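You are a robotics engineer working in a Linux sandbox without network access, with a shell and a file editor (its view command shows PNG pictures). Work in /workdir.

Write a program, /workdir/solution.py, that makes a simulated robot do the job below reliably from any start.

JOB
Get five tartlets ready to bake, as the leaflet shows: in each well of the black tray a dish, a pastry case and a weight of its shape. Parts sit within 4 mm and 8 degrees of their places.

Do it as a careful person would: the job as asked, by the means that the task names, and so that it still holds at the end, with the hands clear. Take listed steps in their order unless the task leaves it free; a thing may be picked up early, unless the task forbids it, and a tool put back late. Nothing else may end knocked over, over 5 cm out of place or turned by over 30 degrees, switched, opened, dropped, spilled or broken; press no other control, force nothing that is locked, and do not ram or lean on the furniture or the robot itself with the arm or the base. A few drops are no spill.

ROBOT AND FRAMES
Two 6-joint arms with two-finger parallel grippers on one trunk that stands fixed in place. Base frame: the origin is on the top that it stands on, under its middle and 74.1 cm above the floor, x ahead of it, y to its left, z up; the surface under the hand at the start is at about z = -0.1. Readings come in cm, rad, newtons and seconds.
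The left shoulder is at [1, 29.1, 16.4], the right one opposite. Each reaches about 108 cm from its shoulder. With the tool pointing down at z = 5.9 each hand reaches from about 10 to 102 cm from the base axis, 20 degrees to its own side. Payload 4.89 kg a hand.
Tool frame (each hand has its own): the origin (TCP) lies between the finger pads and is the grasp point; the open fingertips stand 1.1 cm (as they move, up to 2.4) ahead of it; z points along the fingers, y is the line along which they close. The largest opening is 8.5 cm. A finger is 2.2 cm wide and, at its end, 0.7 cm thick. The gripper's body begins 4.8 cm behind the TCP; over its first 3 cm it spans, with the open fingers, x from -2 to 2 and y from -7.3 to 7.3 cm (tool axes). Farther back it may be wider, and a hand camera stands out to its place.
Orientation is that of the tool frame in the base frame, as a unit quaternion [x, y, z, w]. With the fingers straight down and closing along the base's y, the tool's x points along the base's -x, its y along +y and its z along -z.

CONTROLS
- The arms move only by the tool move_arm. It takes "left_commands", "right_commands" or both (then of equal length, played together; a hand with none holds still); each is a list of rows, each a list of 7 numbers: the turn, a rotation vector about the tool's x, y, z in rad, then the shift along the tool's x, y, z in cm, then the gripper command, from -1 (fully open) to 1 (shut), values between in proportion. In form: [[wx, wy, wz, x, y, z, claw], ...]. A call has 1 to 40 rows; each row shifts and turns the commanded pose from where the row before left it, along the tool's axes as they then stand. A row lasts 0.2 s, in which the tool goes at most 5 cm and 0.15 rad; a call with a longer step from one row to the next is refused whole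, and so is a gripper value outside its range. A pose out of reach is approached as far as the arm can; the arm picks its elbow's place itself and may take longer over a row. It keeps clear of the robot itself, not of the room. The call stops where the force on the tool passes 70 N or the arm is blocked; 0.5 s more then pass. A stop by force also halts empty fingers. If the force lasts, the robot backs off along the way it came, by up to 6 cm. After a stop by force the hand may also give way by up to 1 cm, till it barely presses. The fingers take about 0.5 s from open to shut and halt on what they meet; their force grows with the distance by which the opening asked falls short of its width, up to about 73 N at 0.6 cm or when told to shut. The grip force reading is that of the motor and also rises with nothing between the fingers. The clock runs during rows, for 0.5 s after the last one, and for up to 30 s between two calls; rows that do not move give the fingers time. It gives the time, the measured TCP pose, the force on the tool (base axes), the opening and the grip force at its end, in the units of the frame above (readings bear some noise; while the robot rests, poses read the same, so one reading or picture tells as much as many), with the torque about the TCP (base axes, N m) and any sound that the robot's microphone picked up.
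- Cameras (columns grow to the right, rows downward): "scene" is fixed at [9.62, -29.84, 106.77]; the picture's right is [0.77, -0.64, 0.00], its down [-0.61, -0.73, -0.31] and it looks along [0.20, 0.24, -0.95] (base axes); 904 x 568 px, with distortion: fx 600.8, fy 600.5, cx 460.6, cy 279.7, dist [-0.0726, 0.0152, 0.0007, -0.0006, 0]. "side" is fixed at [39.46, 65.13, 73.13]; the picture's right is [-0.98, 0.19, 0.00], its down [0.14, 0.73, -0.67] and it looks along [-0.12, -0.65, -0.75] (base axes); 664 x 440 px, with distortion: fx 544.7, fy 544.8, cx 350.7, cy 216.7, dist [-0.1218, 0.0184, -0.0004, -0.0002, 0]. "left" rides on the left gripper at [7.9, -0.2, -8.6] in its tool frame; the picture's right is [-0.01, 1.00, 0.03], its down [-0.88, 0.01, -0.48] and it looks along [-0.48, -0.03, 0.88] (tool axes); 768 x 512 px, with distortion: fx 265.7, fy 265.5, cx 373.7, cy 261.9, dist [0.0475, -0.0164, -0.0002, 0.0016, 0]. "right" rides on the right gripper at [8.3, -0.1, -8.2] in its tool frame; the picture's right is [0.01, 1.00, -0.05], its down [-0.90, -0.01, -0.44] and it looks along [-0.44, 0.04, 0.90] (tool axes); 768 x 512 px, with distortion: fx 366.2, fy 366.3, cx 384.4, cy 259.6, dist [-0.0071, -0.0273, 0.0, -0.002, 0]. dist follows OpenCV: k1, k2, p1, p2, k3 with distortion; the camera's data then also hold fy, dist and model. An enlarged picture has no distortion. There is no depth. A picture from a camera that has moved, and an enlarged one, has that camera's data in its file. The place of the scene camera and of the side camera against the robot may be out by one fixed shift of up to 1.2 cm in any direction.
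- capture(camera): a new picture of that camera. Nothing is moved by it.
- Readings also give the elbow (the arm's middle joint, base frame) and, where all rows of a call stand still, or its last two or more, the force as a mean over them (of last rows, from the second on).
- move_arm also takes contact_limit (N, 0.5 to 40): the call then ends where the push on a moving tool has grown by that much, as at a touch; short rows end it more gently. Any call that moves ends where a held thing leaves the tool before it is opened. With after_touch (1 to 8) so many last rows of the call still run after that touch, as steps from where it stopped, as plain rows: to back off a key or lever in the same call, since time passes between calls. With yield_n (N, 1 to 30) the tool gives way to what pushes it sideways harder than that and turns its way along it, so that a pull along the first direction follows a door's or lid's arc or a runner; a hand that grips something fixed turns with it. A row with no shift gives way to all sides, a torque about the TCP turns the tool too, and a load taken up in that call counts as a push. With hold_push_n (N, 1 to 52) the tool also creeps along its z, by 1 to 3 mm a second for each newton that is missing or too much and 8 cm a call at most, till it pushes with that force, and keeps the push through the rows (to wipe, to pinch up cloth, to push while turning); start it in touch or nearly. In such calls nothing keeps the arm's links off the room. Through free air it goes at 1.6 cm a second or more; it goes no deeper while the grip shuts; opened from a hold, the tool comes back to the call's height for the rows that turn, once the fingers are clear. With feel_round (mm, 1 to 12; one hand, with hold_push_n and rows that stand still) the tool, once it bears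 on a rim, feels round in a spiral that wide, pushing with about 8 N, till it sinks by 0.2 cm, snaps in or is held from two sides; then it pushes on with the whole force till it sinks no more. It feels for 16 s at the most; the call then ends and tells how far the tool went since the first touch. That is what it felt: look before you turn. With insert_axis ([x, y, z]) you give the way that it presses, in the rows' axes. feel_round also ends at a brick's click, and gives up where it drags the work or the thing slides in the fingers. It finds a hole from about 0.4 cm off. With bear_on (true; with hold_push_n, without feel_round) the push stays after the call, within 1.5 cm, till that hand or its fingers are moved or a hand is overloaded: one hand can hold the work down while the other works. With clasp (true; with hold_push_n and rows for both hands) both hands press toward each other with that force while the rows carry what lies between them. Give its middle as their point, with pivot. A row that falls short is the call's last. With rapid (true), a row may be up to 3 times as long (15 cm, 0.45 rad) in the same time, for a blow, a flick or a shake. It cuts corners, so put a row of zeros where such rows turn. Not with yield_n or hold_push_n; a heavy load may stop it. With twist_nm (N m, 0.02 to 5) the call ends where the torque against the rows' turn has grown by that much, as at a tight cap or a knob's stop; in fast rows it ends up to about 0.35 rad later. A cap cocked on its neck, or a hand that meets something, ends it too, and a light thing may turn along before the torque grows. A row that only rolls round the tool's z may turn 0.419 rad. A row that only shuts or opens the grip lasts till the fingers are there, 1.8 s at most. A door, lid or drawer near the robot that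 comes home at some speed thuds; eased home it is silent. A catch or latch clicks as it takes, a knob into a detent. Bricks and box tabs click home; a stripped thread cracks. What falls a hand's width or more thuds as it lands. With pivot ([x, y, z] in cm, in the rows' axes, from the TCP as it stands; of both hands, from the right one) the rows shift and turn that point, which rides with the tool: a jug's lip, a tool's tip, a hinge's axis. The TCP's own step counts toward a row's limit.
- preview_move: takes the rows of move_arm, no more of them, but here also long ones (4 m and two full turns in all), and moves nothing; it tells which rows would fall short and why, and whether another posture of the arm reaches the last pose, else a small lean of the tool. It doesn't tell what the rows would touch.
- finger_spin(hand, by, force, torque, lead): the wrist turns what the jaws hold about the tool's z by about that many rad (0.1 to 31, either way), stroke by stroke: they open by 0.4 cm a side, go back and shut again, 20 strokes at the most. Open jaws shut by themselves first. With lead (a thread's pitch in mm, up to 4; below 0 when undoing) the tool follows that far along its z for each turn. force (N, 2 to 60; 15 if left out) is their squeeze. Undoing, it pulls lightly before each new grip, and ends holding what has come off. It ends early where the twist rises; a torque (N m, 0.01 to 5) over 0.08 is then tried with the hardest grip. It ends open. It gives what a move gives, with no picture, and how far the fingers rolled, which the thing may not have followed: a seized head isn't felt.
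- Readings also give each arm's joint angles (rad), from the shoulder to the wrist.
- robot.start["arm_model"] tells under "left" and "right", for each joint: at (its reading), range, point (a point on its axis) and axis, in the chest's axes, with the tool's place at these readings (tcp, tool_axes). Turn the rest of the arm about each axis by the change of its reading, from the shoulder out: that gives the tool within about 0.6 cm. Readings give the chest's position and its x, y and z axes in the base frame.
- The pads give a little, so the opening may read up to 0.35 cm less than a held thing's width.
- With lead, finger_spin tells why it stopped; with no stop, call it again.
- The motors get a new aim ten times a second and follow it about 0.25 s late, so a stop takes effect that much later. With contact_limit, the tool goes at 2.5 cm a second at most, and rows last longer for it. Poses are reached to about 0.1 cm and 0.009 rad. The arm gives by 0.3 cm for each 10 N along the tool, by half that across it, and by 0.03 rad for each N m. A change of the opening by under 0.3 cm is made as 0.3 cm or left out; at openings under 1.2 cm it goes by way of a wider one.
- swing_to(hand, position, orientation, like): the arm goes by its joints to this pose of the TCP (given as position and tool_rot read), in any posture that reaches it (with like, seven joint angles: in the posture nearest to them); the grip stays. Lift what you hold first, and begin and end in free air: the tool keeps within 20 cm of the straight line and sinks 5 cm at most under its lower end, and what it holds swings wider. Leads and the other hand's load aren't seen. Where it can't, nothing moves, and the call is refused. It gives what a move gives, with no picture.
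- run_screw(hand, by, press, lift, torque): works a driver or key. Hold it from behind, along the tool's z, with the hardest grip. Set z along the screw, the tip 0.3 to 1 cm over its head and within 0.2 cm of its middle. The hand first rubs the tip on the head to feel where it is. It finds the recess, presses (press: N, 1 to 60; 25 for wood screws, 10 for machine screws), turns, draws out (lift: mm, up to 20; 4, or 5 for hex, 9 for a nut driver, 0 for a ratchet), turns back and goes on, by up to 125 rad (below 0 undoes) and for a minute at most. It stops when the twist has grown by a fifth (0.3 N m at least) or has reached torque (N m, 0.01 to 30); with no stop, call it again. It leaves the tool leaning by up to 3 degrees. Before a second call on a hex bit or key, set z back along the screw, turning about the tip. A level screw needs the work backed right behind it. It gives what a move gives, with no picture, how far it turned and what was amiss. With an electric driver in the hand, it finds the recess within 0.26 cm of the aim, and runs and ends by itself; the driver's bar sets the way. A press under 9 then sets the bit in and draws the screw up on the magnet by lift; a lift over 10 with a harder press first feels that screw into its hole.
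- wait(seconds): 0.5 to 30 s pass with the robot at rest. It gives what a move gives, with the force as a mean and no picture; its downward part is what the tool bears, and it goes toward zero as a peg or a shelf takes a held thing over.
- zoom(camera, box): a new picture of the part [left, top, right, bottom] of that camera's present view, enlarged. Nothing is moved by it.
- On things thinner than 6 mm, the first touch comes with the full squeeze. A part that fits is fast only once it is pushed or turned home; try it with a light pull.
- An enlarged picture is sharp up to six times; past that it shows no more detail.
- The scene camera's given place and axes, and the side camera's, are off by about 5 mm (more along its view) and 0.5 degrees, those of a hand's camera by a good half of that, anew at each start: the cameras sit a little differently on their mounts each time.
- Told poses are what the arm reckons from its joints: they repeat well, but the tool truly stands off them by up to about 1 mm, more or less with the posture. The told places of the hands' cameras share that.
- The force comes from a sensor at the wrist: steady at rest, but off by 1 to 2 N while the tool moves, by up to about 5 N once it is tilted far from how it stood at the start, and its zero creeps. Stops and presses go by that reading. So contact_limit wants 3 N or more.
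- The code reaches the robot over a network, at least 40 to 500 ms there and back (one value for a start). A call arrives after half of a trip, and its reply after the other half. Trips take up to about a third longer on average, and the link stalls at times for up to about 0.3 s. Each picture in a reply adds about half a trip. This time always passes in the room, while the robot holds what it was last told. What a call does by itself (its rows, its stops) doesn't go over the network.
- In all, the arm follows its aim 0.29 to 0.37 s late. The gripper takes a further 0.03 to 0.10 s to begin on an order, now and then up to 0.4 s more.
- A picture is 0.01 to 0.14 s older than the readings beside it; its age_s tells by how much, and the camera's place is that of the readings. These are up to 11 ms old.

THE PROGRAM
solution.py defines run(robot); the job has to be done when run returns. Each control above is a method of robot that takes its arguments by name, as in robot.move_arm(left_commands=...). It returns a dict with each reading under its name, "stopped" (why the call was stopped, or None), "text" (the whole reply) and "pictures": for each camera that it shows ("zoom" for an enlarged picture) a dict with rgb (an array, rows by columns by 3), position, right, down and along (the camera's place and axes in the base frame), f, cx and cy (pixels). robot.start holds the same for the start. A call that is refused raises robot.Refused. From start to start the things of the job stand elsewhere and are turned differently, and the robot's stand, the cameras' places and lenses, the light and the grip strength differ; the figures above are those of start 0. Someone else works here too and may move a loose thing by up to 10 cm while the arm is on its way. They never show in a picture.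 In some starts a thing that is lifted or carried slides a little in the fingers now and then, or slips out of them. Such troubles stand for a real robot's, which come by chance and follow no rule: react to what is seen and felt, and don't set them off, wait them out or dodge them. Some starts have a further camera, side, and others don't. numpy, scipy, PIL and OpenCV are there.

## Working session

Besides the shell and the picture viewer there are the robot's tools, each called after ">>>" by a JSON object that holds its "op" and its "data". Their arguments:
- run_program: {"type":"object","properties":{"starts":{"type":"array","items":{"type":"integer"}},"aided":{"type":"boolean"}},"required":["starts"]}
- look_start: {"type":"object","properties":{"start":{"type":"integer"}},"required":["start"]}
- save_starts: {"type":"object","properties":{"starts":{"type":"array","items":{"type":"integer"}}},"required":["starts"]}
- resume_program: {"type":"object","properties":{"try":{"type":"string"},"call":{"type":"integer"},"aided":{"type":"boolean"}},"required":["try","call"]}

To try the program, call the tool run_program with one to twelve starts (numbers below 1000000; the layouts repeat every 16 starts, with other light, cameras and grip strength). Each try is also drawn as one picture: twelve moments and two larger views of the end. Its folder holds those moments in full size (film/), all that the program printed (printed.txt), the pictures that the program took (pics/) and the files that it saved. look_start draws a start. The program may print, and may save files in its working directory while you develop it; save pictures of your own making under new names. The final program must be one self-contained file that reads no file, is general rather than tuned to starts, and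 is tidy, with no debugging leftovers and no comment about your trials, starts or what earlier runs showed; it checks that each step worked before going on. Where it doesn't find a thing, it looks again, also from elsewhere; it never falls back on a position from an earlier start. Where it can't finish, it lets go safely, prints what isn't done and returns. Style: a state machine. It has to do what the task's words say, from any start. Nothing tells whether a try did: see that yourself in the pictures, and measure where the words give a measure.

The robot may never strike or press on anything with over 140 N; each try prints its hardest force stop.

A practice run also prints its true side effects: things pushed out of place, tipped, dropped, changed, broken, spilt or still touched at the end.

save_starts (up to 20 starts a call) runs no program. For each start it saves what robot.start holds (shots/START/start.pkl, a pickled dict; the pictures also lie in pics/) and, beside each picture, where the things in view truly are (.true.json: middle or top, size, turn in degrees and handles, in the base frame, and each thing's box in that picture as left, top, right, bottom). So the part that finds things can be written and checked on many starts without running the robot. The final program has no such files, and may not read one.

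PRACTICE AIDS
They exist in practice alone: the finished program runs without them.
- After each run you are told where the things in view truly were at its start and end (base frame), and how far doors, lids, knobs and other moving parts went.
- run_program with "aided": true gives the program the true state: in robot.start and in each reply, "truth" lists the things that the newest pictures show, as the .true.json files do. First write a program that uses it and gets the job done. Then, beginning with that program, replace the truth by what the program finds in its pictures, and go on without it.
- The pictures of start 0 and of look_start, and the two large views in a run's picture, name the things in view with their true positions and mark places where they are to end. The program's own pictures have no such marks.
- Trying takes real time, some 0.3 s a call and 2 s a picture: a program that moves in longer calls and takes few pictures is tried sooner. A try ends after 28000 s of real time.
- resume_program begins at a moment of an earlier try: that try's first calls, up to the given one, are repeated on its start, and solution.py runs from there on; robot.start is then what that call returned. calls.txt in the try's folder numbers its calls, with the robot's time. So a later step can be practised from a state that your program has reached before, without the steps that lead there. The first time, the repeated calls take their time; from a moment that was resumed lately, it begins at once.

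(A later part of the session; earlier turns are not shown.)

```bash
cd /workdir && cat src/f_job.py; cat dev/rec.py dev/trace.py
```

```text
# ---------------------------------------------------------------------------------------------
# The job
# ---------------------------------------------------------------------------------------------

# Rounds of places from which a hand looks down, as (ahead, outward); the second is for what the first misses.
SURVEY_ROUNDS = (((37, 44), (36, 25), (39, 6)), ((30, 10), (45, 16), (31, 33), (45, 38), (40, 54)))
SURVEY_HEIGHT, CAMERA_DOWN = 27.0, 0.45
SURVEY_PICTURE, SURVEY_AREA = np.array([[-29, -20], [19, 20]]), np.array([[-31, -32], [24, 32]])    # from the camera
SURE, LIKELY = 0.5, 0.25                            # evidence for a thing
WORK_AREA = np.array([[-2.0, -64.0], [60.0, 64.0]])
SEARCH_PLACES = ((9, -8, 19), (15, 0, 19), (9, 8, 19))      # from where a part was lost
SEARCH_RANGE = 13.0
INSPECTION_PLACES = ((9, 0, 17), (13, 4, 20))               # from the tray's middle

# The fingers shut in steps, each by so much past the part's width, till they press with the force wanted.
# Pastry would keep a dent, so they stop at its wall and take one least step from there.
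SQUEEZES = {"dish": (0.4, 0.72), "case": (0.05, 0.36), "weight": (0.4, 0.72)}
GRIP_FORCE = {"dish": 8.0, "case": 0.0, "weight": 8.0}
HOLDING_FORCE, TOUCH_FORCE, CREEP = 0.6, 4.0, 0.25
PLAY_IN_HAND = np.array([0.15, 0.06, 0.25, 0.02, 0.08, 0.06])    # as for spread(); the fingers close along y
MAX_SETBACKS = 50


class State(Enum):
    PREPARE = auto()
    SURVEY = auto()
    CHOOSE = auto()
    APPROACH = auto()
    GRASP = auto()
    CARRY = auto()
    PLACE = auto()
    CHECK = auto()
    SET_ASIDE = auto()
    SEARCH = auto()
    INSPECT = auto()
    FINISH = auto()
    DONE = auto()


class Job:
    """The state machine. Each state is a method of the same name, which returns the next state."""

    def __init__(self, robot):
        self.robot, self.bench = robot, Bench()
        self.arm, other = Arm(robot, "left"), Arm(robot, "right")
        self.arm.other, other.other = other, self.arm
        self.plan = None            # the grasp in hand
        self.in_hand = None         # the pose of the held part in the tool frame
        self.well = self.spin = None
        self.second_try = False     # at seating the held part
        self.lost = None            # the part that was last lost sight of
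        self.cleared = {LAYERS[0]}  # the layers that the tray has been seen ready for since then
        self.setbacks = 0
        self.slips = 0              # since the last part was seated; each makes the next grip a little firmer

    def run(self):
        state = State.PREPARE
        while state is not State.DONE:
            try:
                state = getattr(self, state.name.lower())()
            except self.robot.Refused as refusal:
                print(f"The robot refused a call: {refusal}")
                state = State.DONE if state is State.FINISH else State.FINISH
        self.report()

    # The states

    def prepare(self):
        """Raises both hands, measures their cameras on the way, and puts one arm to rest."""
        for arm in (self.arm, self.arm.other):
            arm.measure_camera()
            raised = shifted(arm.pose, max(36 - arm.pose[2, 3], 1) * Z)
            if not arm.follow(np.r_[line(arm.pose, raised), line(raised, arm.ready_pose)]):
                return self.setback(f"the {arm.name} hand didn't get ready", State.PREPARE)
            arm.measure_camera()
        self.arm.other.go(self.arm.other.rest_pose)
        return State.SURVEY

    def survey(self):
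        """Looks down from one place after another, till the tray and all parts are accounted for."""
        bench, sightings = self.bench, []
        for places, least_evidence in zip(SURVEY_ROUNDS, (SURE, LIKELY)):
            for arm in (self.arm, self.arm.other) if self.in_hand is None else (self.arm,):
                for ahead, outward in places:
                    pose = tool_pose((ahead, -outward * arm.inward, SURVEY_HEIGHT), 0.0, CAMERA_DOWN)
                    if bench.missing and self.work_with(arm) and self.travel(pose[None]):
                        below = (arm.pose @ arm.mount)[:2, 3]
                        sightings += self.look_down(below + SURVEY_PICTURE, np.clip(below + SURVEY_AREA, *WORK_AREA))
                        bench.take_stock(sightings, SURE)
            bench.take_stock(sightings, least_evidence, partly=True)
            if not bench.missing:
                return State.CHOOSE
        return self.setback("some things are nowhere to be seen", State.CHOOSE, weight=10)

    def choose(self):
        """Picks the next part of the present layer, and the arm and the grasp for it."""
        bench = self.bench
        if not bench.tray_known:
            return State.SURVEY
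        if self.in_hand is not None:
            return State.CARRY
        if bench.layer not in self.cleared:
            return State.INSPECT
        if bench.layer is None:
            return State.FINISH
        parts = [part for part in bench.loose if part.model.layer == bench.layer]
        if not parts:
            return State.SURVEY
        grasp = self.next_grasp(parts)
        if grasp is None:
            return self.lose(parts[0], "no hand can get at it", also_within=8, weight=4)
        self.plan = grasp
        if self.work_with(grasp.arm):
            self.arm.set_opening(grasp.opening)
            if self.travel(grasp.way):
                return State.APPROACH
        bench.failed_grasps.append((grasp.arm, grasp.way[-1]))
        return self.setback(f"the {grasp.part.model.name} needs another grasp", State.CHOOSE, weight=0.5)

    def approach(self):
        """Closes in on the part in two stages, and looks at it before each further move."""
        part = self.plan.part
        for stage in (0, 1):
            if stage and not self.arm.go(self.plan.way[stage], 1.5):
                return self.miss("the way to it is blocked")
            planned, view = part.pose, self.arm.look(part.surroundings(2.0))
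            if self.bench.take_as_seated(part, view):
                return self.back_off(State.CHOOSE)
            if not part.track(view) and stands(part.pose):
                return self.lose(part, "it isn't where it was")
            if apart(planned, part.pose) > 0.6 or norm(turn_of(between(planned, part.pose))) > 0.12:
                return self.setback(f"the {part.model.name} stands otherwise than thought", self.back_off(State.CHOOSE))
        return State.GRASP

    def grasp(self):
        """Creeps down round the part, shuts the fingers on it and lifts it."""
        arm, part, way = self.arm, self.plan.part, self.plan.way
        touched = not arm.follow(np.array([arm.pose, *way[1:]]), CREEP, contact_limit=TOUCH_FORCE)
        if touched and (stands(part.pose) or norm((arm.pose - way[2])[:3, 3]) > 0.4):
            return self.miss("the fingers didn't get round it")
        for squeeze in SQUEEZES[part.model.layer]:
            arm.set_opening(self.plan.width - squeeze - 0.03 * min(self.slips, 2))
            if squeeze > 0.3 and arm.grip_force >= GRIP_FORCE[part.model.layer]:
                break
        if arm.grip_force < GRIP_FORCE[part.model.layer] or not self.width_fits():
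            arm.set_opening(self.plan.opening)
            return self.miss("the fingers didn't get hold of it")
        self.hold(np.linalg.inv(self.plan.hold))
        if not arm.follow(way[::-1], 1.2):
            arm.go(way[0], 1.2)
        if part.model.layer != "weight" and part.pose[2, 2] > 0.9998 and not self.bench.on_tray(part):
            self.bench.vacant.append(part.pose[:3, 3] - part.model.height * Z)
        self.second_try = False
        return State.CARRY if self.plan.direct else State.SET_ASIDE

    def carry(self):
        """Takes the part over a free well, and there sees how it sits in the hand and where the tray is."""
        arm, bench, part = self.arm, self.bench, self.plan.part
        if not self.still_holding():
            return self.lose(part, "it slipped out of the fingers")
        wells, costs = placings(bench, arm, part, np.linalg.inv(self.in_hand)[None], floor=-1.0)
        spins = spins_of(part.model.shape)
        turns = [norm(turn_of(between(arm.pose @ self.in_hand, bench.tray.pose @ spins)))]
        costs = costs[..., 0] + 0.1 * np.array(turns)
        for choice in np.argsort(costs, None)[:6]:
            index, spin = np.unravel_index(choice, costs.shape)
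            self.well, self.spin = wells[index], spins[spin]
            arrived = np.isfinite(costs[index, spin]) and self.travel(self.way_down())
            if not self.still_holding():
                return self.lose(part, "it slipped out of the fingers")
            if arrived:
                break
        else:
            return self.setback(f"no well can be reached with the {part.model.name}", State.SET_ASIDE, weight=3)
        view = arm.look(np.r_[bench.tray.surroundings(0), arm.grip_region])
        if not bench.track_tray(view):
            return self.setback("the tray doesn't show where it was", State.INSPECT, weight=3)
        self.see_in_hand(view)
        return State.PLACE

    def place(self):
        """Lowers the part into its seat, lets go and draws back."""
        arm, part, way = self.arm, self.plan.part, self.way_down()
        if arm.follow(np.array([arm.pose, *way[:2]]), 1.5):
            arm.go(way[2], CREEP, contact_limit=TOUCH_FORCE)
        if self.still_holding() and arm.pose[2, 3] > way[2][2, 3] + 0.4:
            state, self.second_try = State.SET_ASIDE if self.second_try else State.CARRY, True
            return self.setback(f"the {part.model.name} didn't go in", self.back_off(state))
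        self.let_go()
        return self.back_off(State.CHECK)

    def check(self):
        """Sees whether the part sits in its place. If it doesn't, it stays loose and is picked up again."""
        part = self.plan.part
        view = self.arm.look(part.surroundings(2.0))
        if self.bench.take_as_seated(part, view):
            self.slips = 0
            return State.CHOOSE
        return self.lose(part, "it doesn't sit right")

    def set_aside(self):
        """Stands a part that can't go into a well as it is held on a vacant spot, to pick it up afresh."""
        if not self.still_holding():
            return self.lose(self.plan.part, "it slipped out of the fingers")
        self.put_down()
        return self.lose(self.plan.part, "it was set down")

    def search(self):
        """Looks closely round the spot where a part was lost. The survey is for what isn't there."""
        spot, sightings = self.lost.middle, []
        area = spot[:2] + [[-SEARCH_RANGE], [SEARCH_RANGE]]
        for offset in SEARCH_PLACES:
            if self.travel(tool_pose(np.add((np.clip(spot[0], 22, 36), spot[1], 0), offset), 0.0, CAMERA_DOWN)[None]):
                sightings += self.look_down(area, area)
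        self.bench.take_stock(sightings, SURE, partly=True)
        return State.SURVEY if self.bench.missing else State.CHOOSE

    def inspect(self):
        """After each layer and each mishap, looks at the tray. A part that has left its place is loose again."""
        bench, doubtful = self.bench, []
        if self.in_hand is None:
            self.arm.set_opening(FULL_OPENING)
            doubtful = bench.uncovered_stacks()
        for offset in INSPECTION_PLACES:
            if doubtful or not bench.tray_known:
                self.travel(tool_pose(bench.tray.pose[:3, 3] + offset, 0.0, CAMERA_DOWN)[None])
                view = self.arm.look(bench.tray.surroundings(1))
                if bench.track_tray(view):
                    doubtful = [well for well in doubtful if not bench.sits_in(well, bench.stacks[well][-1], view)]
        if not bench.tray_known:
            return self.setback("the tray isn't where it was", State.SURVEY)
        self.cleared.add(bench.layer)
        bench.loose += [bench.stacks[well].pop() for well in doubtful]
        return self.setback("a part seems to have left its place", State.CHOOSE) if doubtful else State.CHOOSE

    def finish(self):
        """Puts down a part that is still held, and takes the hand clear."""
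        if self.in_hand is not None:
            self.put_down()
        self.back_off(None)
        self.travel(self.arm.ready_pose[None])
        return State.DONE

    # What the states share

    def travel(self, way):
        """Takes the working hand to the start of a way. Tells whether it got there."""
        path = route(self.bench, self.arm, way, [] if self.in_hand is None else [self.plan.part])
        return path is not None and self.arm.follow(path, 4.5 if self.in_hand is None else 3.5)

    def work_with(self, arm):
        """Puts the other arm to rest, if it is out, and brings this one out."""
        if arm is self.arm:
            return True
        if not (self.travel(self.arm.ready_pose[None]) and self.arm.go(self.arm.rest_pose)):
            return False
        self.arm = arm
        return arm.go(arm.ready_pose)

    def next_grasp(self, parts):
        """A grasp that takes one of the parts into a well, or else one that sets it aside."""
        parts = sorted(parts, key=lambda part: (len(self.bench.failures_on(part)) // 4,
                                                self.arm.inward * part.middle[1]))
        for direct, part in itertools.product((True, False), parts):
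            grasps = [best_grasp(self.bench, arm, part, holds)
                      for holds in holds_for(part, direct) for arm in (self.arm, self.arm.other)]
            if any(np.isfinite(grasp.cost) for grasp in grasps):
                return min(grasps, key=lambda grasp: grasp.cost + 0.4 * (grasp.arm is not self.arm))
        return None

    def look_down(self, frame, area):
        """Sightings of what is missing in the area. Parts that weren't found at first may have fallen over."""
        arm, bench = self.arm, self.bench
        if self.in_hand is None:
            arm.set_opening(FULL_OPENING)
            if len(arm.camera_measures) < 3:
                arm.measure_camera()
        view = arm.look(np.array(list(itertools.product(*frame.T, (0,)))))
        sightings = [] if bench.tray_known else detect(view, bench.tray_as_filled(), area)
        for model in filter(bench.lacking, MODELS.values()):
            sightings += detect(view, model, area) + (detect(view, model, area, fallen=True) if bench.tray else [])
        return sightings

    def hold(self, in_hand):
        model = self.plan.part.model
        self.in_hand = in_hand
        self.arm.load = np.c_[transform(in_hand, np.array([[0, 0, 1.2 - model.height]])), 1.15 * model.half]

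    def see_in_hand(self, view):
        """Finds how the part now sits between the fingers, which squash a case. Tells whether it is there."""
        arm, part = self.arm, self.plan.part
        squash = (part.scale - arm.width / part.model.grip_width) * (part.model.layer == "case")
        held = match(view, part.model, arm.tool_in(view) @ self.in_hand, PLAY_IN_HAND, 0.9,
                     part.scale + squash * (0.3 * X - Y))
        if held.score > LEAST_SCORE:
            self.hold(between(arm.tool_in(view), held.pose))
        return held.score > LEAST_SCORE

    def width_fits(self):
        return -0.6 < self.arm.width - self.plan.width < 0.4

    def still_holding(self):
        """By the opening and the grip force, or by a look where that is too faint to tell."""
        arm = self.arm
        return self.width_fits() and (arm.grip_force > HOLDING_FORCE or self.see_in_hand(arm.look(arm.grip_region)))

    def let_go(self):
        part = self.plan.part
        part.pose, part.sightings = self.arm.pose @ self.in_hand, []
        self.in_hand, self.arm.load = None, NO_BALLS
        self.arm.set_opening(self.plan.width + NARROW_GAP)

    def put_down(self):
        """Lowers the held part onto a vacant spot, else where it came from, else right here, and lets go."""
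        arm = self.arm
        for way in [way_in(pose, Z) for pose in parkings(self.bench, self.plan, self.in_hand)] + [self.plan.way]:
            if self.travel(way):
                break
        else:
            way = np.array([arm.pose, shifted(arm.pose, -arm.pose[2, 3] * Z)])
        arm.follow(way, CREEP, contact_limit=TOUCH_FORCE)
        self.let_go()

    def way_down(self):
        """The tool's way to the seat. It ends a little above it, with the fingers clear of the rim below."""
        model = self.plan.part.model
        pose = self.bench.seat(self.well, model.layer) @ self.spin @ np.linalg.inv(self.in_hand)
        rim = SEAT_HEIGHT["dish"] if model.layer == "case" else 0.0
        rise = max(rim - self.bench.headroom(pose, hand_balls(self.arm.opening)), 0) + 0.1
        return way_in(shifted(pose, rise * Z), Z)

    def back_off(self, state):
        """Draws the hand out from among the parts, and goes on to the given state."""
        if self.arm.pose[2, 3] < 9:
            self.arm.follow(way_in(self.arm.pose, Z)[::-1], 1.2)
        return state

    def miss(self, reason):
        """Draws the hand back from a part that it failed to pick up. One that lies may have rolled."""
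        part = self.plan.part
        self.bench.failed_grasps.append((self.arm, self.plan.way[-1]))
        self.arm.follow(np.array([self.arm.pose, *self.plan.way[1::-1]]), 1.2)
        if not stands(part.pose):
            return self.lose(part, reason)
        part.sightings = []
        return self.setback(f"the {part.model.name} wasn't picked up: {reason}", State.CHOOSE)

    def lose(self, part, reason, also_within=0, weight=1):
        """Forgets where a part is, and also the loose parts near it, and goes on to search there."""
        if self.in_hand is not None:
            self.slips += 1
            self.let_go()
        for forgotten in {part, *self.bench.loose_near(part.pose, also_within)}:
            self.bench.loose.remove(forgotten)
        self.lost, self.cleared = part, set()
        return self.setback(f"the {part.model.name} has to be found again: {reason}", self.back_off(State.SEARCH),
                            weight)

    def setback(self, what, state, weight=1):
        """Notes what went wrong, and goes on to the given state unless too much has."""
        print(f"Setback: {what}.")
        self.setbacks += weight
        return state if self.setbacks < MAX_SETBACKS else State.FINISH

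    def report(self):
        lacks = [f"a {shape} well lacks its {', '.join(LAYERS[len(stack):])}"
                 for (shape, _, _), stack in zip(WELLS, self.bench.stacks) if len(stack) < len(LAYERS)]
        print(f"Not done: {'; '.join(lacks)}." if lacks else "All five tartlets are ready to bake.")


def run(robot):
    Job(robot).run()

# ---- development only: recording wrapper
import pickle as _pk, time as _tm
class _Rec:
    def __init__(s,robot):
        s._r=robot; s.start=robot.start; s.Refused=robot.Refused; s.log=[]; s.truth=robot.start.get('truth'); s.t=0
        s.log.append(dict(call='start',kw={},reply={k:v for k,v in robot.start.items() if k!='pictures'},pics={c:{k:(v.shape if k=='rgb' else v) for k,v in p.items()} for c,p in robot.start['pictures'].items()}))
        s.tag=''; s.notes=open('notes.txt','w')
    def note(s,*a): print(f'[{len(s.log)-1} t={s.t:.0f}]',*a,file=s.notes,flush=True)
    def __getattr__(s,n):
        f=getattr(s._r,n)
        def call(**kw):
            r=f(**kw); s.t=r.get('t',s.t)
            if r.get('pictures') and r.get('truth') is not None: s.truth=r['truth']
            s.log.append(dict(call=n,kw=kw,tag=s.tag,reply={k:v for k,v in r.items() if k!='pictures'},pics={c:{k:v for k,v in p.items() if k!='rgb'} for c,p in r.get('pictures',{}).items()}))
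            if r.get('stopped'): s.note('STOP',r['stopped'][:110])
            if n=='preview_move' and 'fall short' in r['text']: s.note('PREVIEW',r['text'][:170])
            for k in r:
                if 'sound' in k or 'heard' in k or 'microph' in k: s.note('SOUND',k,r[k])
            return r
        return call
    def save(s): _pk.dump(s.log,open('log.pkl','wb'))

def run(robot):
    np.set_printoptions(precision=2,suppress=True,linewidth=200)
    R=_Rec(robot)
    if '_pre' in globals(): _pre(R)
    J=Job(R)
    def wrapf(n):
        f=getattr(J,n)
        def g():
            R.tag=n; i0=len(R.log); r=f()
            p=J.plan.part if J.plan else None
            ex=dict(part=p and (p.model.layer,p.model.shape),pose=p and p.pose,scale=p and p.scale,in_hand=J.in_hand,hold=J.plan and J.plan.hold,well=J.well,tray=J.bench.tray and J.bench.tray.pose,filled=[len(s) for s in J.bench.stacks])
            for l in R.log[i0:]: l['extra']=ex
            msg=''
            if n=='choose' and r is State.APPROACH: msg=f'{J.arm.name} {p.model.name} {p.pose[:3,3]} tilt {np.degrees(np.arccos(min(p.pose[2,2],1))):.0f} cost {J.plan.cost:.2f} lean {tilt_of(J.plan.hold):.2f} open {J.plan.opening:.1f}'
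            if n=='approach': msg=f'{p.pose[:3,3]} tilt {np.degrees(np.arccos(min(p.pose[2,2],1))):.0f} scale {p.scale:.3f} {np.array([s.score for s in p.sightings])}'
            if n=='grasp': msg=f'w {J.arm.width} F {J.arm.grip_force}'
            if n=='carry' and J.in_hand is not None:
                e=J.plan.hold@J.in_hand; msg=f'well {J.well} inhand {e[:3,3]} {np.degrees(turn_of(e))} F {J.arm.grip_force} tray {J.bench.tray.pose[:3,3]} {np.degrees(yaw_of(J.bench.tray.pose)):.1f} {J.bench.tray.scale:.3f} {np.array([(s.score,s.visible) for s in J.bench.tray.sightings[-1:]])}'
            if n in('survey','search'): msg=f'missing {J.bench.missing} '+' '.join(f'{q.model.name} {q.middle} {np.degrees(np.arccos(min(q.pose[2,2],1))):.0f} ev{q.evidence:.2f};' for q in J.bench.loose if tilt_of(q.pose)>0.45 or q.evidence<0.5 or (J.bench.tray and J.bench.on_tray(q)))
            R.note(n,'->',r.name,msg)
            return r
        setattr(J,n,g)
    for s in State:
        if s is not State.DONE: wrapf(s.name.lower())
    mc=Arm.measure_camera
    def mc2(a):
        t=R.tag; R.tag='pads'; mc(a); R.tag=t
    Arm.measure_camera=mc2
    global match
    m0=match
    def match(view,model,pose,limits,*a,**k):
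        g=m0(view,model,pose,limits,*a,**k)
        if limits is PLAY_IN_SEAT or limits is PLAY_IN_HAND:
            e=between(pose,g.pose); R.note('   SEAT' if limits is PLAY_IN_SEAT else '   HELD',model.name,f'{g.score:.2f} {g.visible:.2f}',e[:3,3],np.degrees(turn_of(e)).round(1))
        return g
    sb=J.setback
    def sb2(what,*a,**k): R.note('SETBACK',what); return sb(what,*a,**k)
    J.setback=sb2
    if '_hook' in globals(): _hook(R,J)
    try: J.run()
    finally: R.save(); Arm.measure_camera=mc; match=m0
```

```bash
cd /workdir/dev && export OMP_NUM_THREADS=1 OPENBLAS_NUM_THREADS=1 && python3 j.py '025_*' | cut -c1-220; cat j.py; cat sh.py; cat cl.py
```

```text
025_start101 n 15 max [0.17 0.   0.  ]
025_start88 n 15 max [0.28 0.   1.  ]
     [139 t=258] STOP stopped in row 1 (left hand): the held thing left the tool; the commanded pose is now the mea
     [142 t=263] STOP stopped in row 5 (left hand): the held thing left the tool; the commanded pose is now the mea
     [144 t=265] SETBACK the square case has to be found again: it slipped out of the fingers
     [314 t=550] STOP stopped in row 6 (left hand): the held thing left the tool; the commanded pose is now the mea
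     [317 t=553] SETBACK the round weight has to be found again: it slipped out of the fingers
025_start92 n 15 max [0.19 0.   1.  ]
     [92 t=147] SETBACK the square dish has to be found again: it isn't where it was
     [137 t=205] SETBACK the square dish has to be found again: no hand can get at it
     [171 t=252] SETBACK the square dish didn't go in
     [177 t=260] SETBACK the square dish didn't go in
     [182 t=275] SETBACK the square dish has to be found again: it was set down
025_start96 n 15 max [0.22 0.   1.  ]
025_start97 n 15 max [0.23 0.   1.  ]
025_start98 n 15 max [0.18 0.   1.  ]
     [157 t=261] STOP stopped in row 8 (right hand): the held thing left the tool; the commanded pose is now the me
025_start99 n 15 max [0.22 0.   1.  ]
     [218 t=407] STOP stopped in row 7 (right hand): the held thing left the tool; the commanded pose is now the me
     [220 t=409] SETBACK the square case has to be found again: it slipped out of the fingers
     [281 t=519] STOP stopped in row 8 (right hand): the held thing left the tool; the commanded pose is now the me
     [284 t=522] SETBACK the round weight has to be found again: it slipped out of the fingers
     [372 t=672] SETBACK a part seems to have left its place
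# j.py pattern : judge by the last truth in an aided log + list setbacks
from lib import *
import os
for d in sorted(glob.glob('/workdir/runs/'+sys.argv[1])):
    L=pickle.load(open(d+'/log.pkl','rb')); T=[l['reply']['truth'] for l in L if l['pics'] and l['reply'].get('truth')]
    o=''
    if T:
      T=T[-1]; tr=[t for t in T if tmodel(t) is TRAY]
      if tr:
        tr=tr[0]; P=pose_of(tr['centre'],np.radians(tr['yaw'])*Z); W=transform(P,np.array([[x,y,0] for _,x,y in WELLS])); E=[]
        for t in T:
            m=tmodel(t)
            if m and m is not TRAY:
                e=np.array(t['centre'])-W-[0,0,dict(dish=.83,case=1.43,weight=2.45)[m.layer]]; k=norm(e).argmin()
                E.append((norm(e[k])+9*(WELLS[k][0]!=m.shape),t['tilt'],abs(wrap(t['yaw']-tr['yaw'],90))*(m.shape=='square')))
        o=f'n {len(E)} max {np.max(E,0)}'
    print(d.split('/')[-1],o)
    for x in open(d+'/notes.txt'):
        if 'SETBACK' in x or ('STOP' in x and 'as was asked' not in x) or 'SOUND' in x: print('    ',x.strip()[:110])
# sh.py run cols width call call ... : montage of the pictures taken at those calls
from lib import *
L,S=load(sys.argv[1]); ims=[]
for i in map(int,sys.argv[4:]):
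    s=min(S,key=lambda s:abs(s.i-i)); im=cv2.imread(s.file); cv2.putText(im,f'{s.i} {s.tag}',(4,30),0,1,(0,255,255),2); ims.append(im)
cv2.imwrite('a.png',mont(ims,int(sys.argv[2]),int(sys.argv[3])))
# cl.py run from to : compact call listing
from lib import *
L,S=load(sys.argv[1])
for i in range(int(sys.argv[2]),min(int(sys.argv[3])+1,len(L))):
    l=L[i]; r=l['reply']; k=[k for k in l['kw'] if 'comm' in k]
    if l['call']=='move_arm':
        n=k[0].split('_')[0]; R=np.array(l['kw'][k[0]]); p=toolpose(r,n)
        ex=[x[:170] for x in r['text'].split('\n') if not x.startswith(('left_','right_','t:','chest')) and 'joints allow' not in x]
        print(i,l['tag'],n[0],f"t{r['t']}",len(R),'rows',p[:3,3],'z',p[:3,2],'F',r[n+'_contact_force'],'w',r[n+'_width'],r[n+'_gripper_force'],ex)
    else: print(i,l['tag'],l['call'],r['text'][:100])
```

```bash
cd /workdir/dev && sed -n 1,200p ../runs/025_start92/notes.txt | awk -F'[][ ]' '$2>=70 && $2<=215' | cut -c1-260; echo; awk -F'[][ ]' '$2>=355' ../runs/025_start99/notes.txt | cut -c1-220
```

```text
[70 t=117] place -> CHECK 
[71 t=117]    SEAT round dish 0.77 1.00 [ 0.04 -0.05  0.02] [ 0.2  0.  -0. ]
[71 t=117] check -> CHOOSE 
[74 t=122] choose -> APPROACH right round dish [41.05 30.87  2.01] tilt 17 cost 0.20 lean 0.00 open 7.6
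[77 t=124] approach -> GRASP [40.91 30.87  2.01] tilt 18 scale 1.004 [0.63 0.66 0.69 0.76 0.75]
[80 t=131] grasp -> CARRY w 5.85 F 17.7
[83 t=134]    HELD round dish 0.63 1.00 [ 0.19  0.01 -0.2 ] [-0.3  0.1 -0. ]
[83 t=134] carry -> PLACE well 2 inhand [ 0.19  0.01 -0.2 ] [-0.34  0.08 -0.  ] F 18.2 tray [27.44  8.04  0.36] -96.5 0.999 [[0.65 0.66]]
[87 t=142] place -> CHECK 
[88 t=142]    SEAT round dish 0.72 1.00 [ 0.09 -0.03  0.01] [-1.  -0.1 -0. ]
[88 t=142] check -> CHOOSE 
[91 t=147] choose -> APPROACH right square dish [20.73 37.16  1.91] tilt 19 cost 1.55 lean 0.70 open 7.2
[92 t=147] SETBACK the square dish has to be found again: it isn't where it was
[92 t=147] approach -> SEARCH [20.73 37.16  1.91] tilt 19 scale 1.003 [0.61 0.65 0.62]
[97 t=150] PREVIEW right hand would fall short: row 2 (row 2: joint 3 at its end (1 is at the shoulder); short by 1.6 cm and 0.0 rad; no clear posture reaches the last pose from here; it do
[98 t=150] PREVIEW right hand would fall short: row 2 (row 2: joint 3 at its end (1 is at the shoulder); short by 2.0 cm and 0.0 rad; no clear posture reaches the last pose from here; it do
[99 t=150] PREVIEW right hand would fall short: row 2 (row 2: joint 3 at its end (1 is at the shoulder); short by 1.9 cm and 0.0 rad; no clear posture reaches the last pose from here; it do
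[100 t=150] PREVIEW right hand would fall short: row 2, 3 (row 2: joint 3 at its end (1 is at the shoulder); short by 0.9 cm and 0.0 rad; no clear posture reaches the last pose from here; it
[101 t=150] PREVIEW right hand would fall short: row 2, 3 (row 2: joint 3 at its end (1 is at the shoulder); short by 1.2 cm and 0.0 rad; no clear posture reaches the last pose from here; it
[102 t=150] PREVIEW right hand would fall short: row 2, 3 (row 2: joint 3 at its end (1 is at the shoulder); short by 2.3 cm and 0.0 rad; no clear posture reaches the last pose from here; it
[103 t=150] PREVIEW right hand would fall short: row 2, 3 (row 2: joint 3 at its end (1 is at the shoulder); short by 4.0 cm and 0.0 rad; no clear posture reaches the last pose from here; it
[104 t=150] PREVIEW right hand would fall short: row 2, 3 (row 2: joint 3 at its end (1 is at the shoulder); short by 4.1 cm and 0.0 rad; no clear posture reaches the last pose from here; it
[104 t=150] search -> SURVEY missing 1 
[113 t=164] survey -> CHOOSE missing 0 square dish [ 49.9  -12.93   1.77] 67 ev0.82;
[113 t=164] choose -> INSPECT 
[116 t=169]    SEAT round dish 0.77 1.00 [-0.02 -0.08  0.  ] [ 0.  -0.2  0. ]
[116 t=169]    SEAT round dish 0.76 1.00 [ 0.11 -0.14  0.05] [-0.1 -1.   0. ]
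[116 t=169]    SEAT square dish 0.68 1.00 [ 0.07 -0.22  0.02] [-0.1 -0.3 -0.5]
[116 t=169] inspect -> CHOOSE 
[123 t=184] choose -> APPROACH left round dish [26.24 52.41  1.94] tilt 13 cost 0.30 lean 0.00 open 7.6
[126 t=186] approach -> GRASP [26.15 52.43  1.9 ] tilt 13 scale 1.002 [0.76 0.79 0.84 0.82]
[129 t=193] grasp -> CARRY w 5.85 F 17.6
[132 t=197]    HELD round dish 0.59 1.00 [ 0.21 -0.01 -0.09] [ 0.5  0.8 -0. ]
[132 t=197] carry -> PLACE well 1 inhand [ 0.21 -0.01 -0.09] [ 0.45  0.84 -0.  ] F 16.4 tray [27.43  8.05  0.45] -96.7 0.996 [[0.72 0.63]]
[136 t=205] place -> CHECK 
[137 t=205]    SEAT round dish 0.80 1.00 [ 0.01  0.03 -0.01] [-0.4  0.5  0. ]
[137 t=205] check -> CHOOSE 
[137 t=205] SETBACK the square dish has to be found again: no hand can get at it
[137 t=205] choose -> SEARCH 
[147 t=215] search -> SURVEY missing 1 
[153 t=225] survey -> CHOOSE missing 0 
[153 t=225] choose -> INSPECT 
[156 t=229]    SEAT round dish 0.80 1.00 [-0.05  0.02 -0.03] [ 0.3 -0.5 -0. ]
[156 t=229]    SEAT round dish 0.84 1.00 [ 0.01  0.03 -0.01] [ 0.1 -0.   0. ]
[156 t=229]    SEAT round dish 0.78 1.00 [ 0.1   0.03 -0.01] [ 0.2  0.1 -0. ]
[156 t=229]    SEAT square dish 0.69 1.00 [ 0.08 -0.04 -0.02] [ 1.1  0.4 -0.3]
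[156 t=229] inspect -> CHOOSE 
[159 t=234] choose -> APPROACH left square dish [17.06 43.96  1.15] tilt 0 cost 9.63 lean 0.55 open 7.2
[162 t=236] approach -> GRASP [17.09 43.92  1.29] tilt 0 scale 0.998 [0.74 0.76 0.82 0.83]
[165 t=243] grasp -> CARRY w 5.47 F 17.6
[168 t=246]    HELD square dish 0.34 1.00 [ 0.04  0.01 -0.11] [-0.  -0.  -0.3]
[168 t=246] carry -> PLACE well 3 inhand [ 0.  0. -0.] [ 0. -0.  0.] F 17.4 tray [27.47  8.09  0.41] -96.6 1.000 [[0.68 0.68]]
[170 t=250] STOP stopped in row 8 (left hand): the force on the tool changed by as much as was asked; the commanded pose now li
[171 t=252] SETBACK the square dish didn't go in
[171 t=252] place -> CARRY 
[174 t=254]    HELD square dish 0.37 1.00 [ 0.03  0.01 -0.12] [ 0.  -0.  -0.4]
[174 t=254] carry -> PLACE well 3 inhand [ 0.  0. -0.] [ 0. -0.  0.] F 17.7 tray [27.49  8.1   0.49] -96.6 0.997 [[0.69 0.68]]
[176 t=258] STOP stopped in row 9 (left hand): the force on the tool changed by as much as was asked; the commanded pose now li
[177 t=260] SETBACK the square dish didn't go in
[177 t=260] place -> SET_ASIDE 
[182 t=275] SETBACK the square dish has to be found again: it was set down
[182 t=275] set_aside -> SEARCH 
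[183 t=275] PREVIEW left hand would fall short: row 1, 2 (row 1: joint 3 at its end (1 is at the shoulder); short by 0.9 cm and 0.0 rad; no clear posture reaches the last pose from here; it 
[184 t=275] PREVIEW left hand would fall short: row 2 (row 2: joint 3 at its end (1 is at the shoulder); short by 6.6 cm and 0.035 rad; no clear posture reaches the last pose from here; it d
[185 t=275] PREVIEW left hand would fall short: row 2, 3 (row 2: joint 3 at its end (1 is at the shoulder); short by 5.0 cm and 0.017 rad; no clear posture reaches the last pose from here; i
[186 t=275] PREVIEW left hand would fall short: row 2, 3 (row 2: joint 3 at its end (1 is at the shoulder); short by 3.9 cm and 0.017 rad; no clear posture reaches the last pose from here; i
[187 t=275] PREVIEW left hand would fall short: row 2 (row 2: joint 3 at its end (1 is at the shoulder); short by 4.8 cm and 0.017 rad; no clear posture reaches the last pose from here; it d
[188 t=275] PREVIEW left hand would fall short: row 2 (row 2: joint 3 at its end (1 is at the shoulder); short by 4.9 cm and 0.017 rad; no clear posture reaches the last pose from here; it d
[189 t=275] PREVIEW left hand would fall short: row 2, 3 (row 2: joint 3 at its end (1 is at the shoulder); short by 2.5 cm and 0.0 rad; no clear posture reaches the last pose from here; it 
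[190 t=275] PREVIEW left hand would fall short: row 2, 3 (row 2: joint 3 at its end (1 is at the shoulder); short by 2.2 cm and 0.0 rad; no clear posture reaches the last pose from here; it 
[194 t=278] search -> SURVEY missing 1 
[213 t=309] survey -> CHOOSE missing 0 
[213 t=309] choose -> INSPECT 

[357 t=648] grasp -> CARRY w 1.48 F 18.1
[360 t=651]    HELD square weight 0.40 0.67 [-0.04 -0.04  0.04] [-0.5  1.2  1. ]
[360 t=651] carry -> PLACE well 3 inhand [0. 0. 0.] [0. 0. 0.] F 18.5 tray [18.31 -0.27  0.79] -86.0 1.001 [[0.78 0.45]]
[364 t=662] place -> CHECK 
[365 t=662]    SEAT square weight 0.76 0.90 [ 0.03  0.06 -0.04] [-1.1  0.1  0.2]
[365 t=662] check -> CHOOSE 
[365 t=662] choose -> INSPECT 
[369 t=669]    SEAT round weight 0.63 1.00 [ 0.02 -0.03 -0.05] [-1.   0.2 -0. ]
[369 t=669]    SEAT round weight 0.65 1.00 [ 0.06  0.05 -0.06] [-0.6  0.1  0. ]
[369 t=669]    SEAT round weight 0.62 1.00 [ 0.02  0.11 -0.02] [-1.5 -0.2  0. ]
[369 t=669]    SEAT square weight 0.48 0.91 [ 0.04 -0.03 -0.03] [ 0.1 -0.7 -2.1]
[369 t=669]    SEAT square weight 0.56 0.93 [ 0.   -0.12 -0.02] [-1.5  0.8  0.5]
[372 t=672]    SEAT square weight 0.46 0.90 [ 0.07 -0.04 -0.02] [-0.2  0.3 -1.6]
[372 t=672] SETBACK a part seems to have left its place
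[372 t=672] inspect -> CHOOSE 
[375 t=677] choose -> APPROACH right square weight [13.81  3.82  4.63] tilt 0 cost 1.15 lean 0.20 open 3.2
[376 t=677]    SEAT square weight 0.83 1.00 [ 0.1   0.04 -0.02] [-0.9  0.2 -0.8]
[376 t=677] approach -> CHOOSE [13.81  3.82  4.63] tilt 0 scale 1.006 []
[376 t=677] choose -> FINISH 
[378 t=682] finish -> DONE 
```

```bash
cd /workdir/dev && export OMP_NUM_THREADS=1 OPENBLAS_NUM_THREADS=1 && python3 cl.py 025_start92 89 113 | cut -c1-250; python3 cl.py 025_start92 159 194 | cut -c1-250; awk -F'[][ ]' '$2>=213 && $2<=240' ../runs/025_start92/notes.txt | cut -c1-220; python3 sh.py 025_start92 3 500 92 112 162 168 174 217
```

```text
89 choose r t143.6 1 rows [30.43 -1.24  9.92] z [-0.  0. -1.] F [-0.3, 0.0, -0.2] w 7.24 0.0 []
90 choose preview_move every row is in reach
91 choose r t146.9 11 rows [22.57 37.58 10.12] z [-0.35 -0.06 -0.93] F [-0.6, 0.7, -0.2] w 7.24 0.0 []
92 approach zoom 3.47 times; it has an f, cx and cy of its own
93 search preview_move every row is in reach
94 search r t149.1 6 rows [31.   29.14 19.07] z [-0.43  0.01 -0.9 ] F [-1.6, 1.4, -0.7] w 7.24 0.0 []
95 search r t150.2 1 rows [30.99 29.15 19.07] z [-0.43  0.   -0.9 ] F [-1.6, 1.4, -1.0] w 8.53 0.2 []
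96 search zoom 2.08 times; it has an f, cx and cy of its own
97 search preview_move right hand would fall short: row 2 (row 2: joint 3 at its end (1 is at the shoulder); short by 1.6 c
98 search preview_move right hand would fall short: row 2 (row 2: joint 3 at its end (1 is at the shoulder); short by 2.0 c
99 search preview_move right hand would fall short: row 2 (row 2: joint 3 at its end (1 is at the shoulder); short by 1.9 c
100 search preview_move right hand would fall short: row 2, 3 (row 2: joint 3 at its end (1 is at the shoulder); short by 0.
101 search preview_move right hand would fall short: row 2, 3 (row 2: joint 3 at its end (1 is at the shoulder); short by 1.
102 search preview_move right hand would fall short: row 2, 3 (row 2: joint 3 at its end (1 is at the shoulder); short by 2.
103 search preview_move right hand would fall short: row 2, 3 (row 2: joint 3 at its end (1 is at the shoulder); short by 4.
104 search preview_move right hand would fall short: row 2, 3 (row 2: joint 3 at its end (1 is at the shoulder); short by 4.
105 survey preview_move every row is in reach
106 survey r t156.6 19 rows [ 37.26 -43.98  26.82] z [-0.44  0.   -0.9 ] F [-1.1, 0.9, -0.9] w 8.53 0.1 []
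107 survey zoom 1.47 times; it has an f, cx and cy of its own
108 survey preview_move every row is in reach
109 survey r t160.3 7 rows [ 35.89 -25.01  26.98] z [-0.43 -0.   -0.9 ] F [-0.9, 1.1, -0.5] w 8.53 0.0 []
110 survey zoom 1.47 times; it has an f, cx and cy of its own
111 survey preview_move every row is in reach
112 survey r t164.4 7 rows [39.01 -5.94 27.01] z [-0.43 -0.   -0.9 ] F [-1.7, 0.7, -0.9] w 8.53 0.0 []
113 survey zoom 1.48 times; it has an f, cx and cy of its own
159 choose l t234.1 11 rows [21.64 41.95  9.11] z [-0.47  0.22 -0.85] F [0.8, -1.1, 0.4] w 7.21 0.0 []
160 approach zoom 3.64 times; it has an f, cx and cy of its own
161 approach l t235.9 5 rows [19.53 42.87  5.38] z [-0.48  0.21 -0.85] F [1.2, -1.1, 0.8] w 7.21 0.0 []
162 approach zoom 2.89 times; it has an f, cx and cy of its own
163 grasp l t239.1 12 rows [18.73 43.11  2.8 ] z [-0.48  0.22 -0.85] F [0.4, -0.8, 0.5] w 7.21 0.1 []
164 grasp l t240.2 1 rows [18.75 43.11  2.81] z [-0.48  0.22 -0.85] F [-0.2, -0.7, 4.6] w 5.47 17.7 []
165 grasp l t242.7 9 rows [21.52 41.84  9.15] z [-0.48  0.22 -0.85] F [0.3, -1.1, -0.2] w 5.47 17.6 []
166 carry preview_move every row is in reach
167 carry l t245.8 11 rows [27.93 12.39  9.92] z [-0.52  0.06 -0.85] F [0.6, -0.7, -0.3] w 5.47 17.4 []
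168 carry zoom 1.65 times; it has an f, cx and cy of its own
169 place l t247.9 6 rows [25.62 12.79  6.  ] z [-0.52  0.06 -0.85] F [0.8, -1.4, -0.2] w 5.47 17.0 []
170 place l t250.0 11 rows [25.58 12.78  4.59] z [-0.52  0.06 -0.85] F [0.6, -0.9, -0.2] w 5.47 17.5 ["stopped in row 8 (left hand): the force on the tool changed by as much as was asked; the commanded pose now lies on the row's line, as far along as
171 place l t252.3 8 rows [27.93 12.53 11.04] z [-0.52  0.06 -0.85] F [0.7, -1.0, -0.4] w 5.47 18.0 []
172 carry preview_move every row is in reach
173 carry l t253.8 3 rows [27.94 12.45  9.77] z [-0.52  0.06 -0.85] F [0.6, -0.4, -0.2] w 5.47 17.7 []
174 carry zoom 1.65 times; it has an f, cx and cy of its own
175 place l t255.9 6 rows [25.64 12.77  6.06] z [-0.52  0.07 -0.85] F [0.8, -0.8, -0.5] w 5.47 18.0 []
176 place l t258.2 11 rows [25.51 12.74  4.5 ] z [-0.52  0.06 -0.85] F [0.8, -1.2, -0.3] w 5.47 17.9 ["stopped in row 9 (left hand): the force on the tool changed by as much as was asked; the commanded pose now lies on the row's line, as far along as
177 place l t260.5 8 rows [27.94 12.48 11.  ] z [-0.52  0.06 -0.85] F [0.7, -1.1, -0.3] w 5.47 17.4 []
178 set_aside preview_move every row is in reach
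179 set_aside l t264.8 16 rows [ 35.03 -33.    10.58] z [-0.48  0.   -0.88] F [0.9, -0.8, -0.5] w 5.47 18.1 []
180 set_aside l t271.3 29 rows [ 33.03 -33.03   4.27] z [-0.48 -0.   -0.88] F [1.2, -0.8, 2.3] w 5.47 17.9 []
181 set_aside l t272.4 1 rows [ 33.01 -33.06   4.14] z [-0.48 -0.   -0.88] F [0.8, -0.6, -0.2] w 6.39 0.1 []
182 set_aside l t274.7 8 rows [ 35.09 -33.01  10.68] z [-0.48 -0.   -0.88] F [0.5, -1.1, -0.4] w 6.39 0.0 []
183 search preview_move left hand would fall short: row 1, 2 (row 1: joint 3 at its end (1 is at the shoulder); short by 0.9
184 search preview_move left hand would fall short: row 2 (row 2: joint 3 at its end (1 is at the shoulder); short by 6.6 cm
185 search preview_move left hand would fall short: row 2, 3 (row 2: joint 3 at its end (1 is at the shoulder); short by 5.0
186 search preview_move left hand would fall short: row 2, 3 (row 2: joint 3 at its end (1 is at the shoulder); short by 3.9
187 search preview_move left hand would fall short: row 2 (row 2: joint 3 at its end (1 is at the shoulder); short by 4.8 cm
188 search preview_move left hand would fall short: row 2 (row 2: joint 3 at its end (1 is at the shoulder); short by 4.9 cm
189 search preview_move left hand would fall short: row 2, 3 (row 2: joint 3 at its end (1 is at the shoulder); short by 2.5
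190 search preview_move left hand would fall short: row 2, 3 (row 2: joint 3 at its end (1 is at the shoulder); short by 2.2
191 search preview_move every row is in reach
192 search l t277.4 5 rows [ 40.34 -24.99  19.08] z [-0.43  0.   -0.9 ] F [0.6, -0.9, -0.3] w 6.39 0.2 []
193 search l t278.5 1 rows [ 40.33 -25.    19.08] z [-0.43  0.   -0.9 ] F [0.7, -1.0, -0.1] w 8.53 0.0 []
194 search zoom 2.49 times; it has an f, cx and cy of its own
[213 t=309] survey -> CHOOSE missing 0 
[213 t=309] choose -> INSPECT 
[216 t=314]    SEAT round dish 0.77 1.00 [ 0.07 -0.11 -0.02] [ 0.1 -0.6 -0. ]
[216 t=314]    SEAT round dish 0.82 1.00 [ 0.11 -0.16  0.  ] [ 0. -0.  0.]
[216 t=314]    SEAT round dish 0.77 1.00 [ 0.19 -0.2   0.03] [ 0.  -0.5  0. ]
[216 t=314]    SEAT square dish 0.68 1.00 [ 0.14 -0.25  0.01] [ 0.2 -0.1 -0.5]
[216 t=314] inspect -> CHOOSE 
[219 t=319] choose -> APPROACH right square dish [ 31.21 -33.18   2.36] tilt 0 cost 0.27 lean 0.00 open 7.2
[222 t=321] approach -> GRASP [ 31.32 -33.05   2.35] tilt 0 scale 0.999 [0.59 0.63 0.67 0.62]
[225 t=327] grasp -> CARRY w 5.47 F 17.9
[228 t=331]    HELD square dish 0.63 0.94 [ 0.14  0.01 -0.1 ] [ 0.   0.7 -0.2]
[228 t=331] carry -> PLACE well 3 inhand [ 0.14  0.01 -0.1 ] [ 0.04  0.72 -0.23] F 18.0 tray [27.48  8.07  0.32] -96.6 1.004 [[0.67 0.56]]
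[232 t=340] place -> CHECK 
[233 t=340]    SEAT square dish 0.67 1.00 [ 0.01 -0.02  0.01] [-1.2 -0.   0.1]
[233 t=340] check -> CHOOSE 
[233 t=340] choose -> INSPECT 
[237 t=343]    SEAT round dish 0.76 1.00 [ 0.07 -0.15  0.01] [ 0. -0.  0.]
[237 t=343]    SEAT round dish 0.82 1.00 [ 0.08 -0.17  0.04] [-0.3 -0.1 -0. ]
[237 t=343]    SEAT round dish 0.76 1.00 [ 0.15 -0.19  0.05] [-0.2 -1.1  0. ]
[237 t=343]    SEAT square dish 0.67 1.00 [ 0.03 -0.17  0.04] [-0.7  0.3  0.2]
[237 t=343]    SEAT square dish 0.68 1.00 [ 0.13 -0.25  0.03] [-0.3 -0.5 -0.3]
[237 t=343] inspect -> CHOOSE 
```

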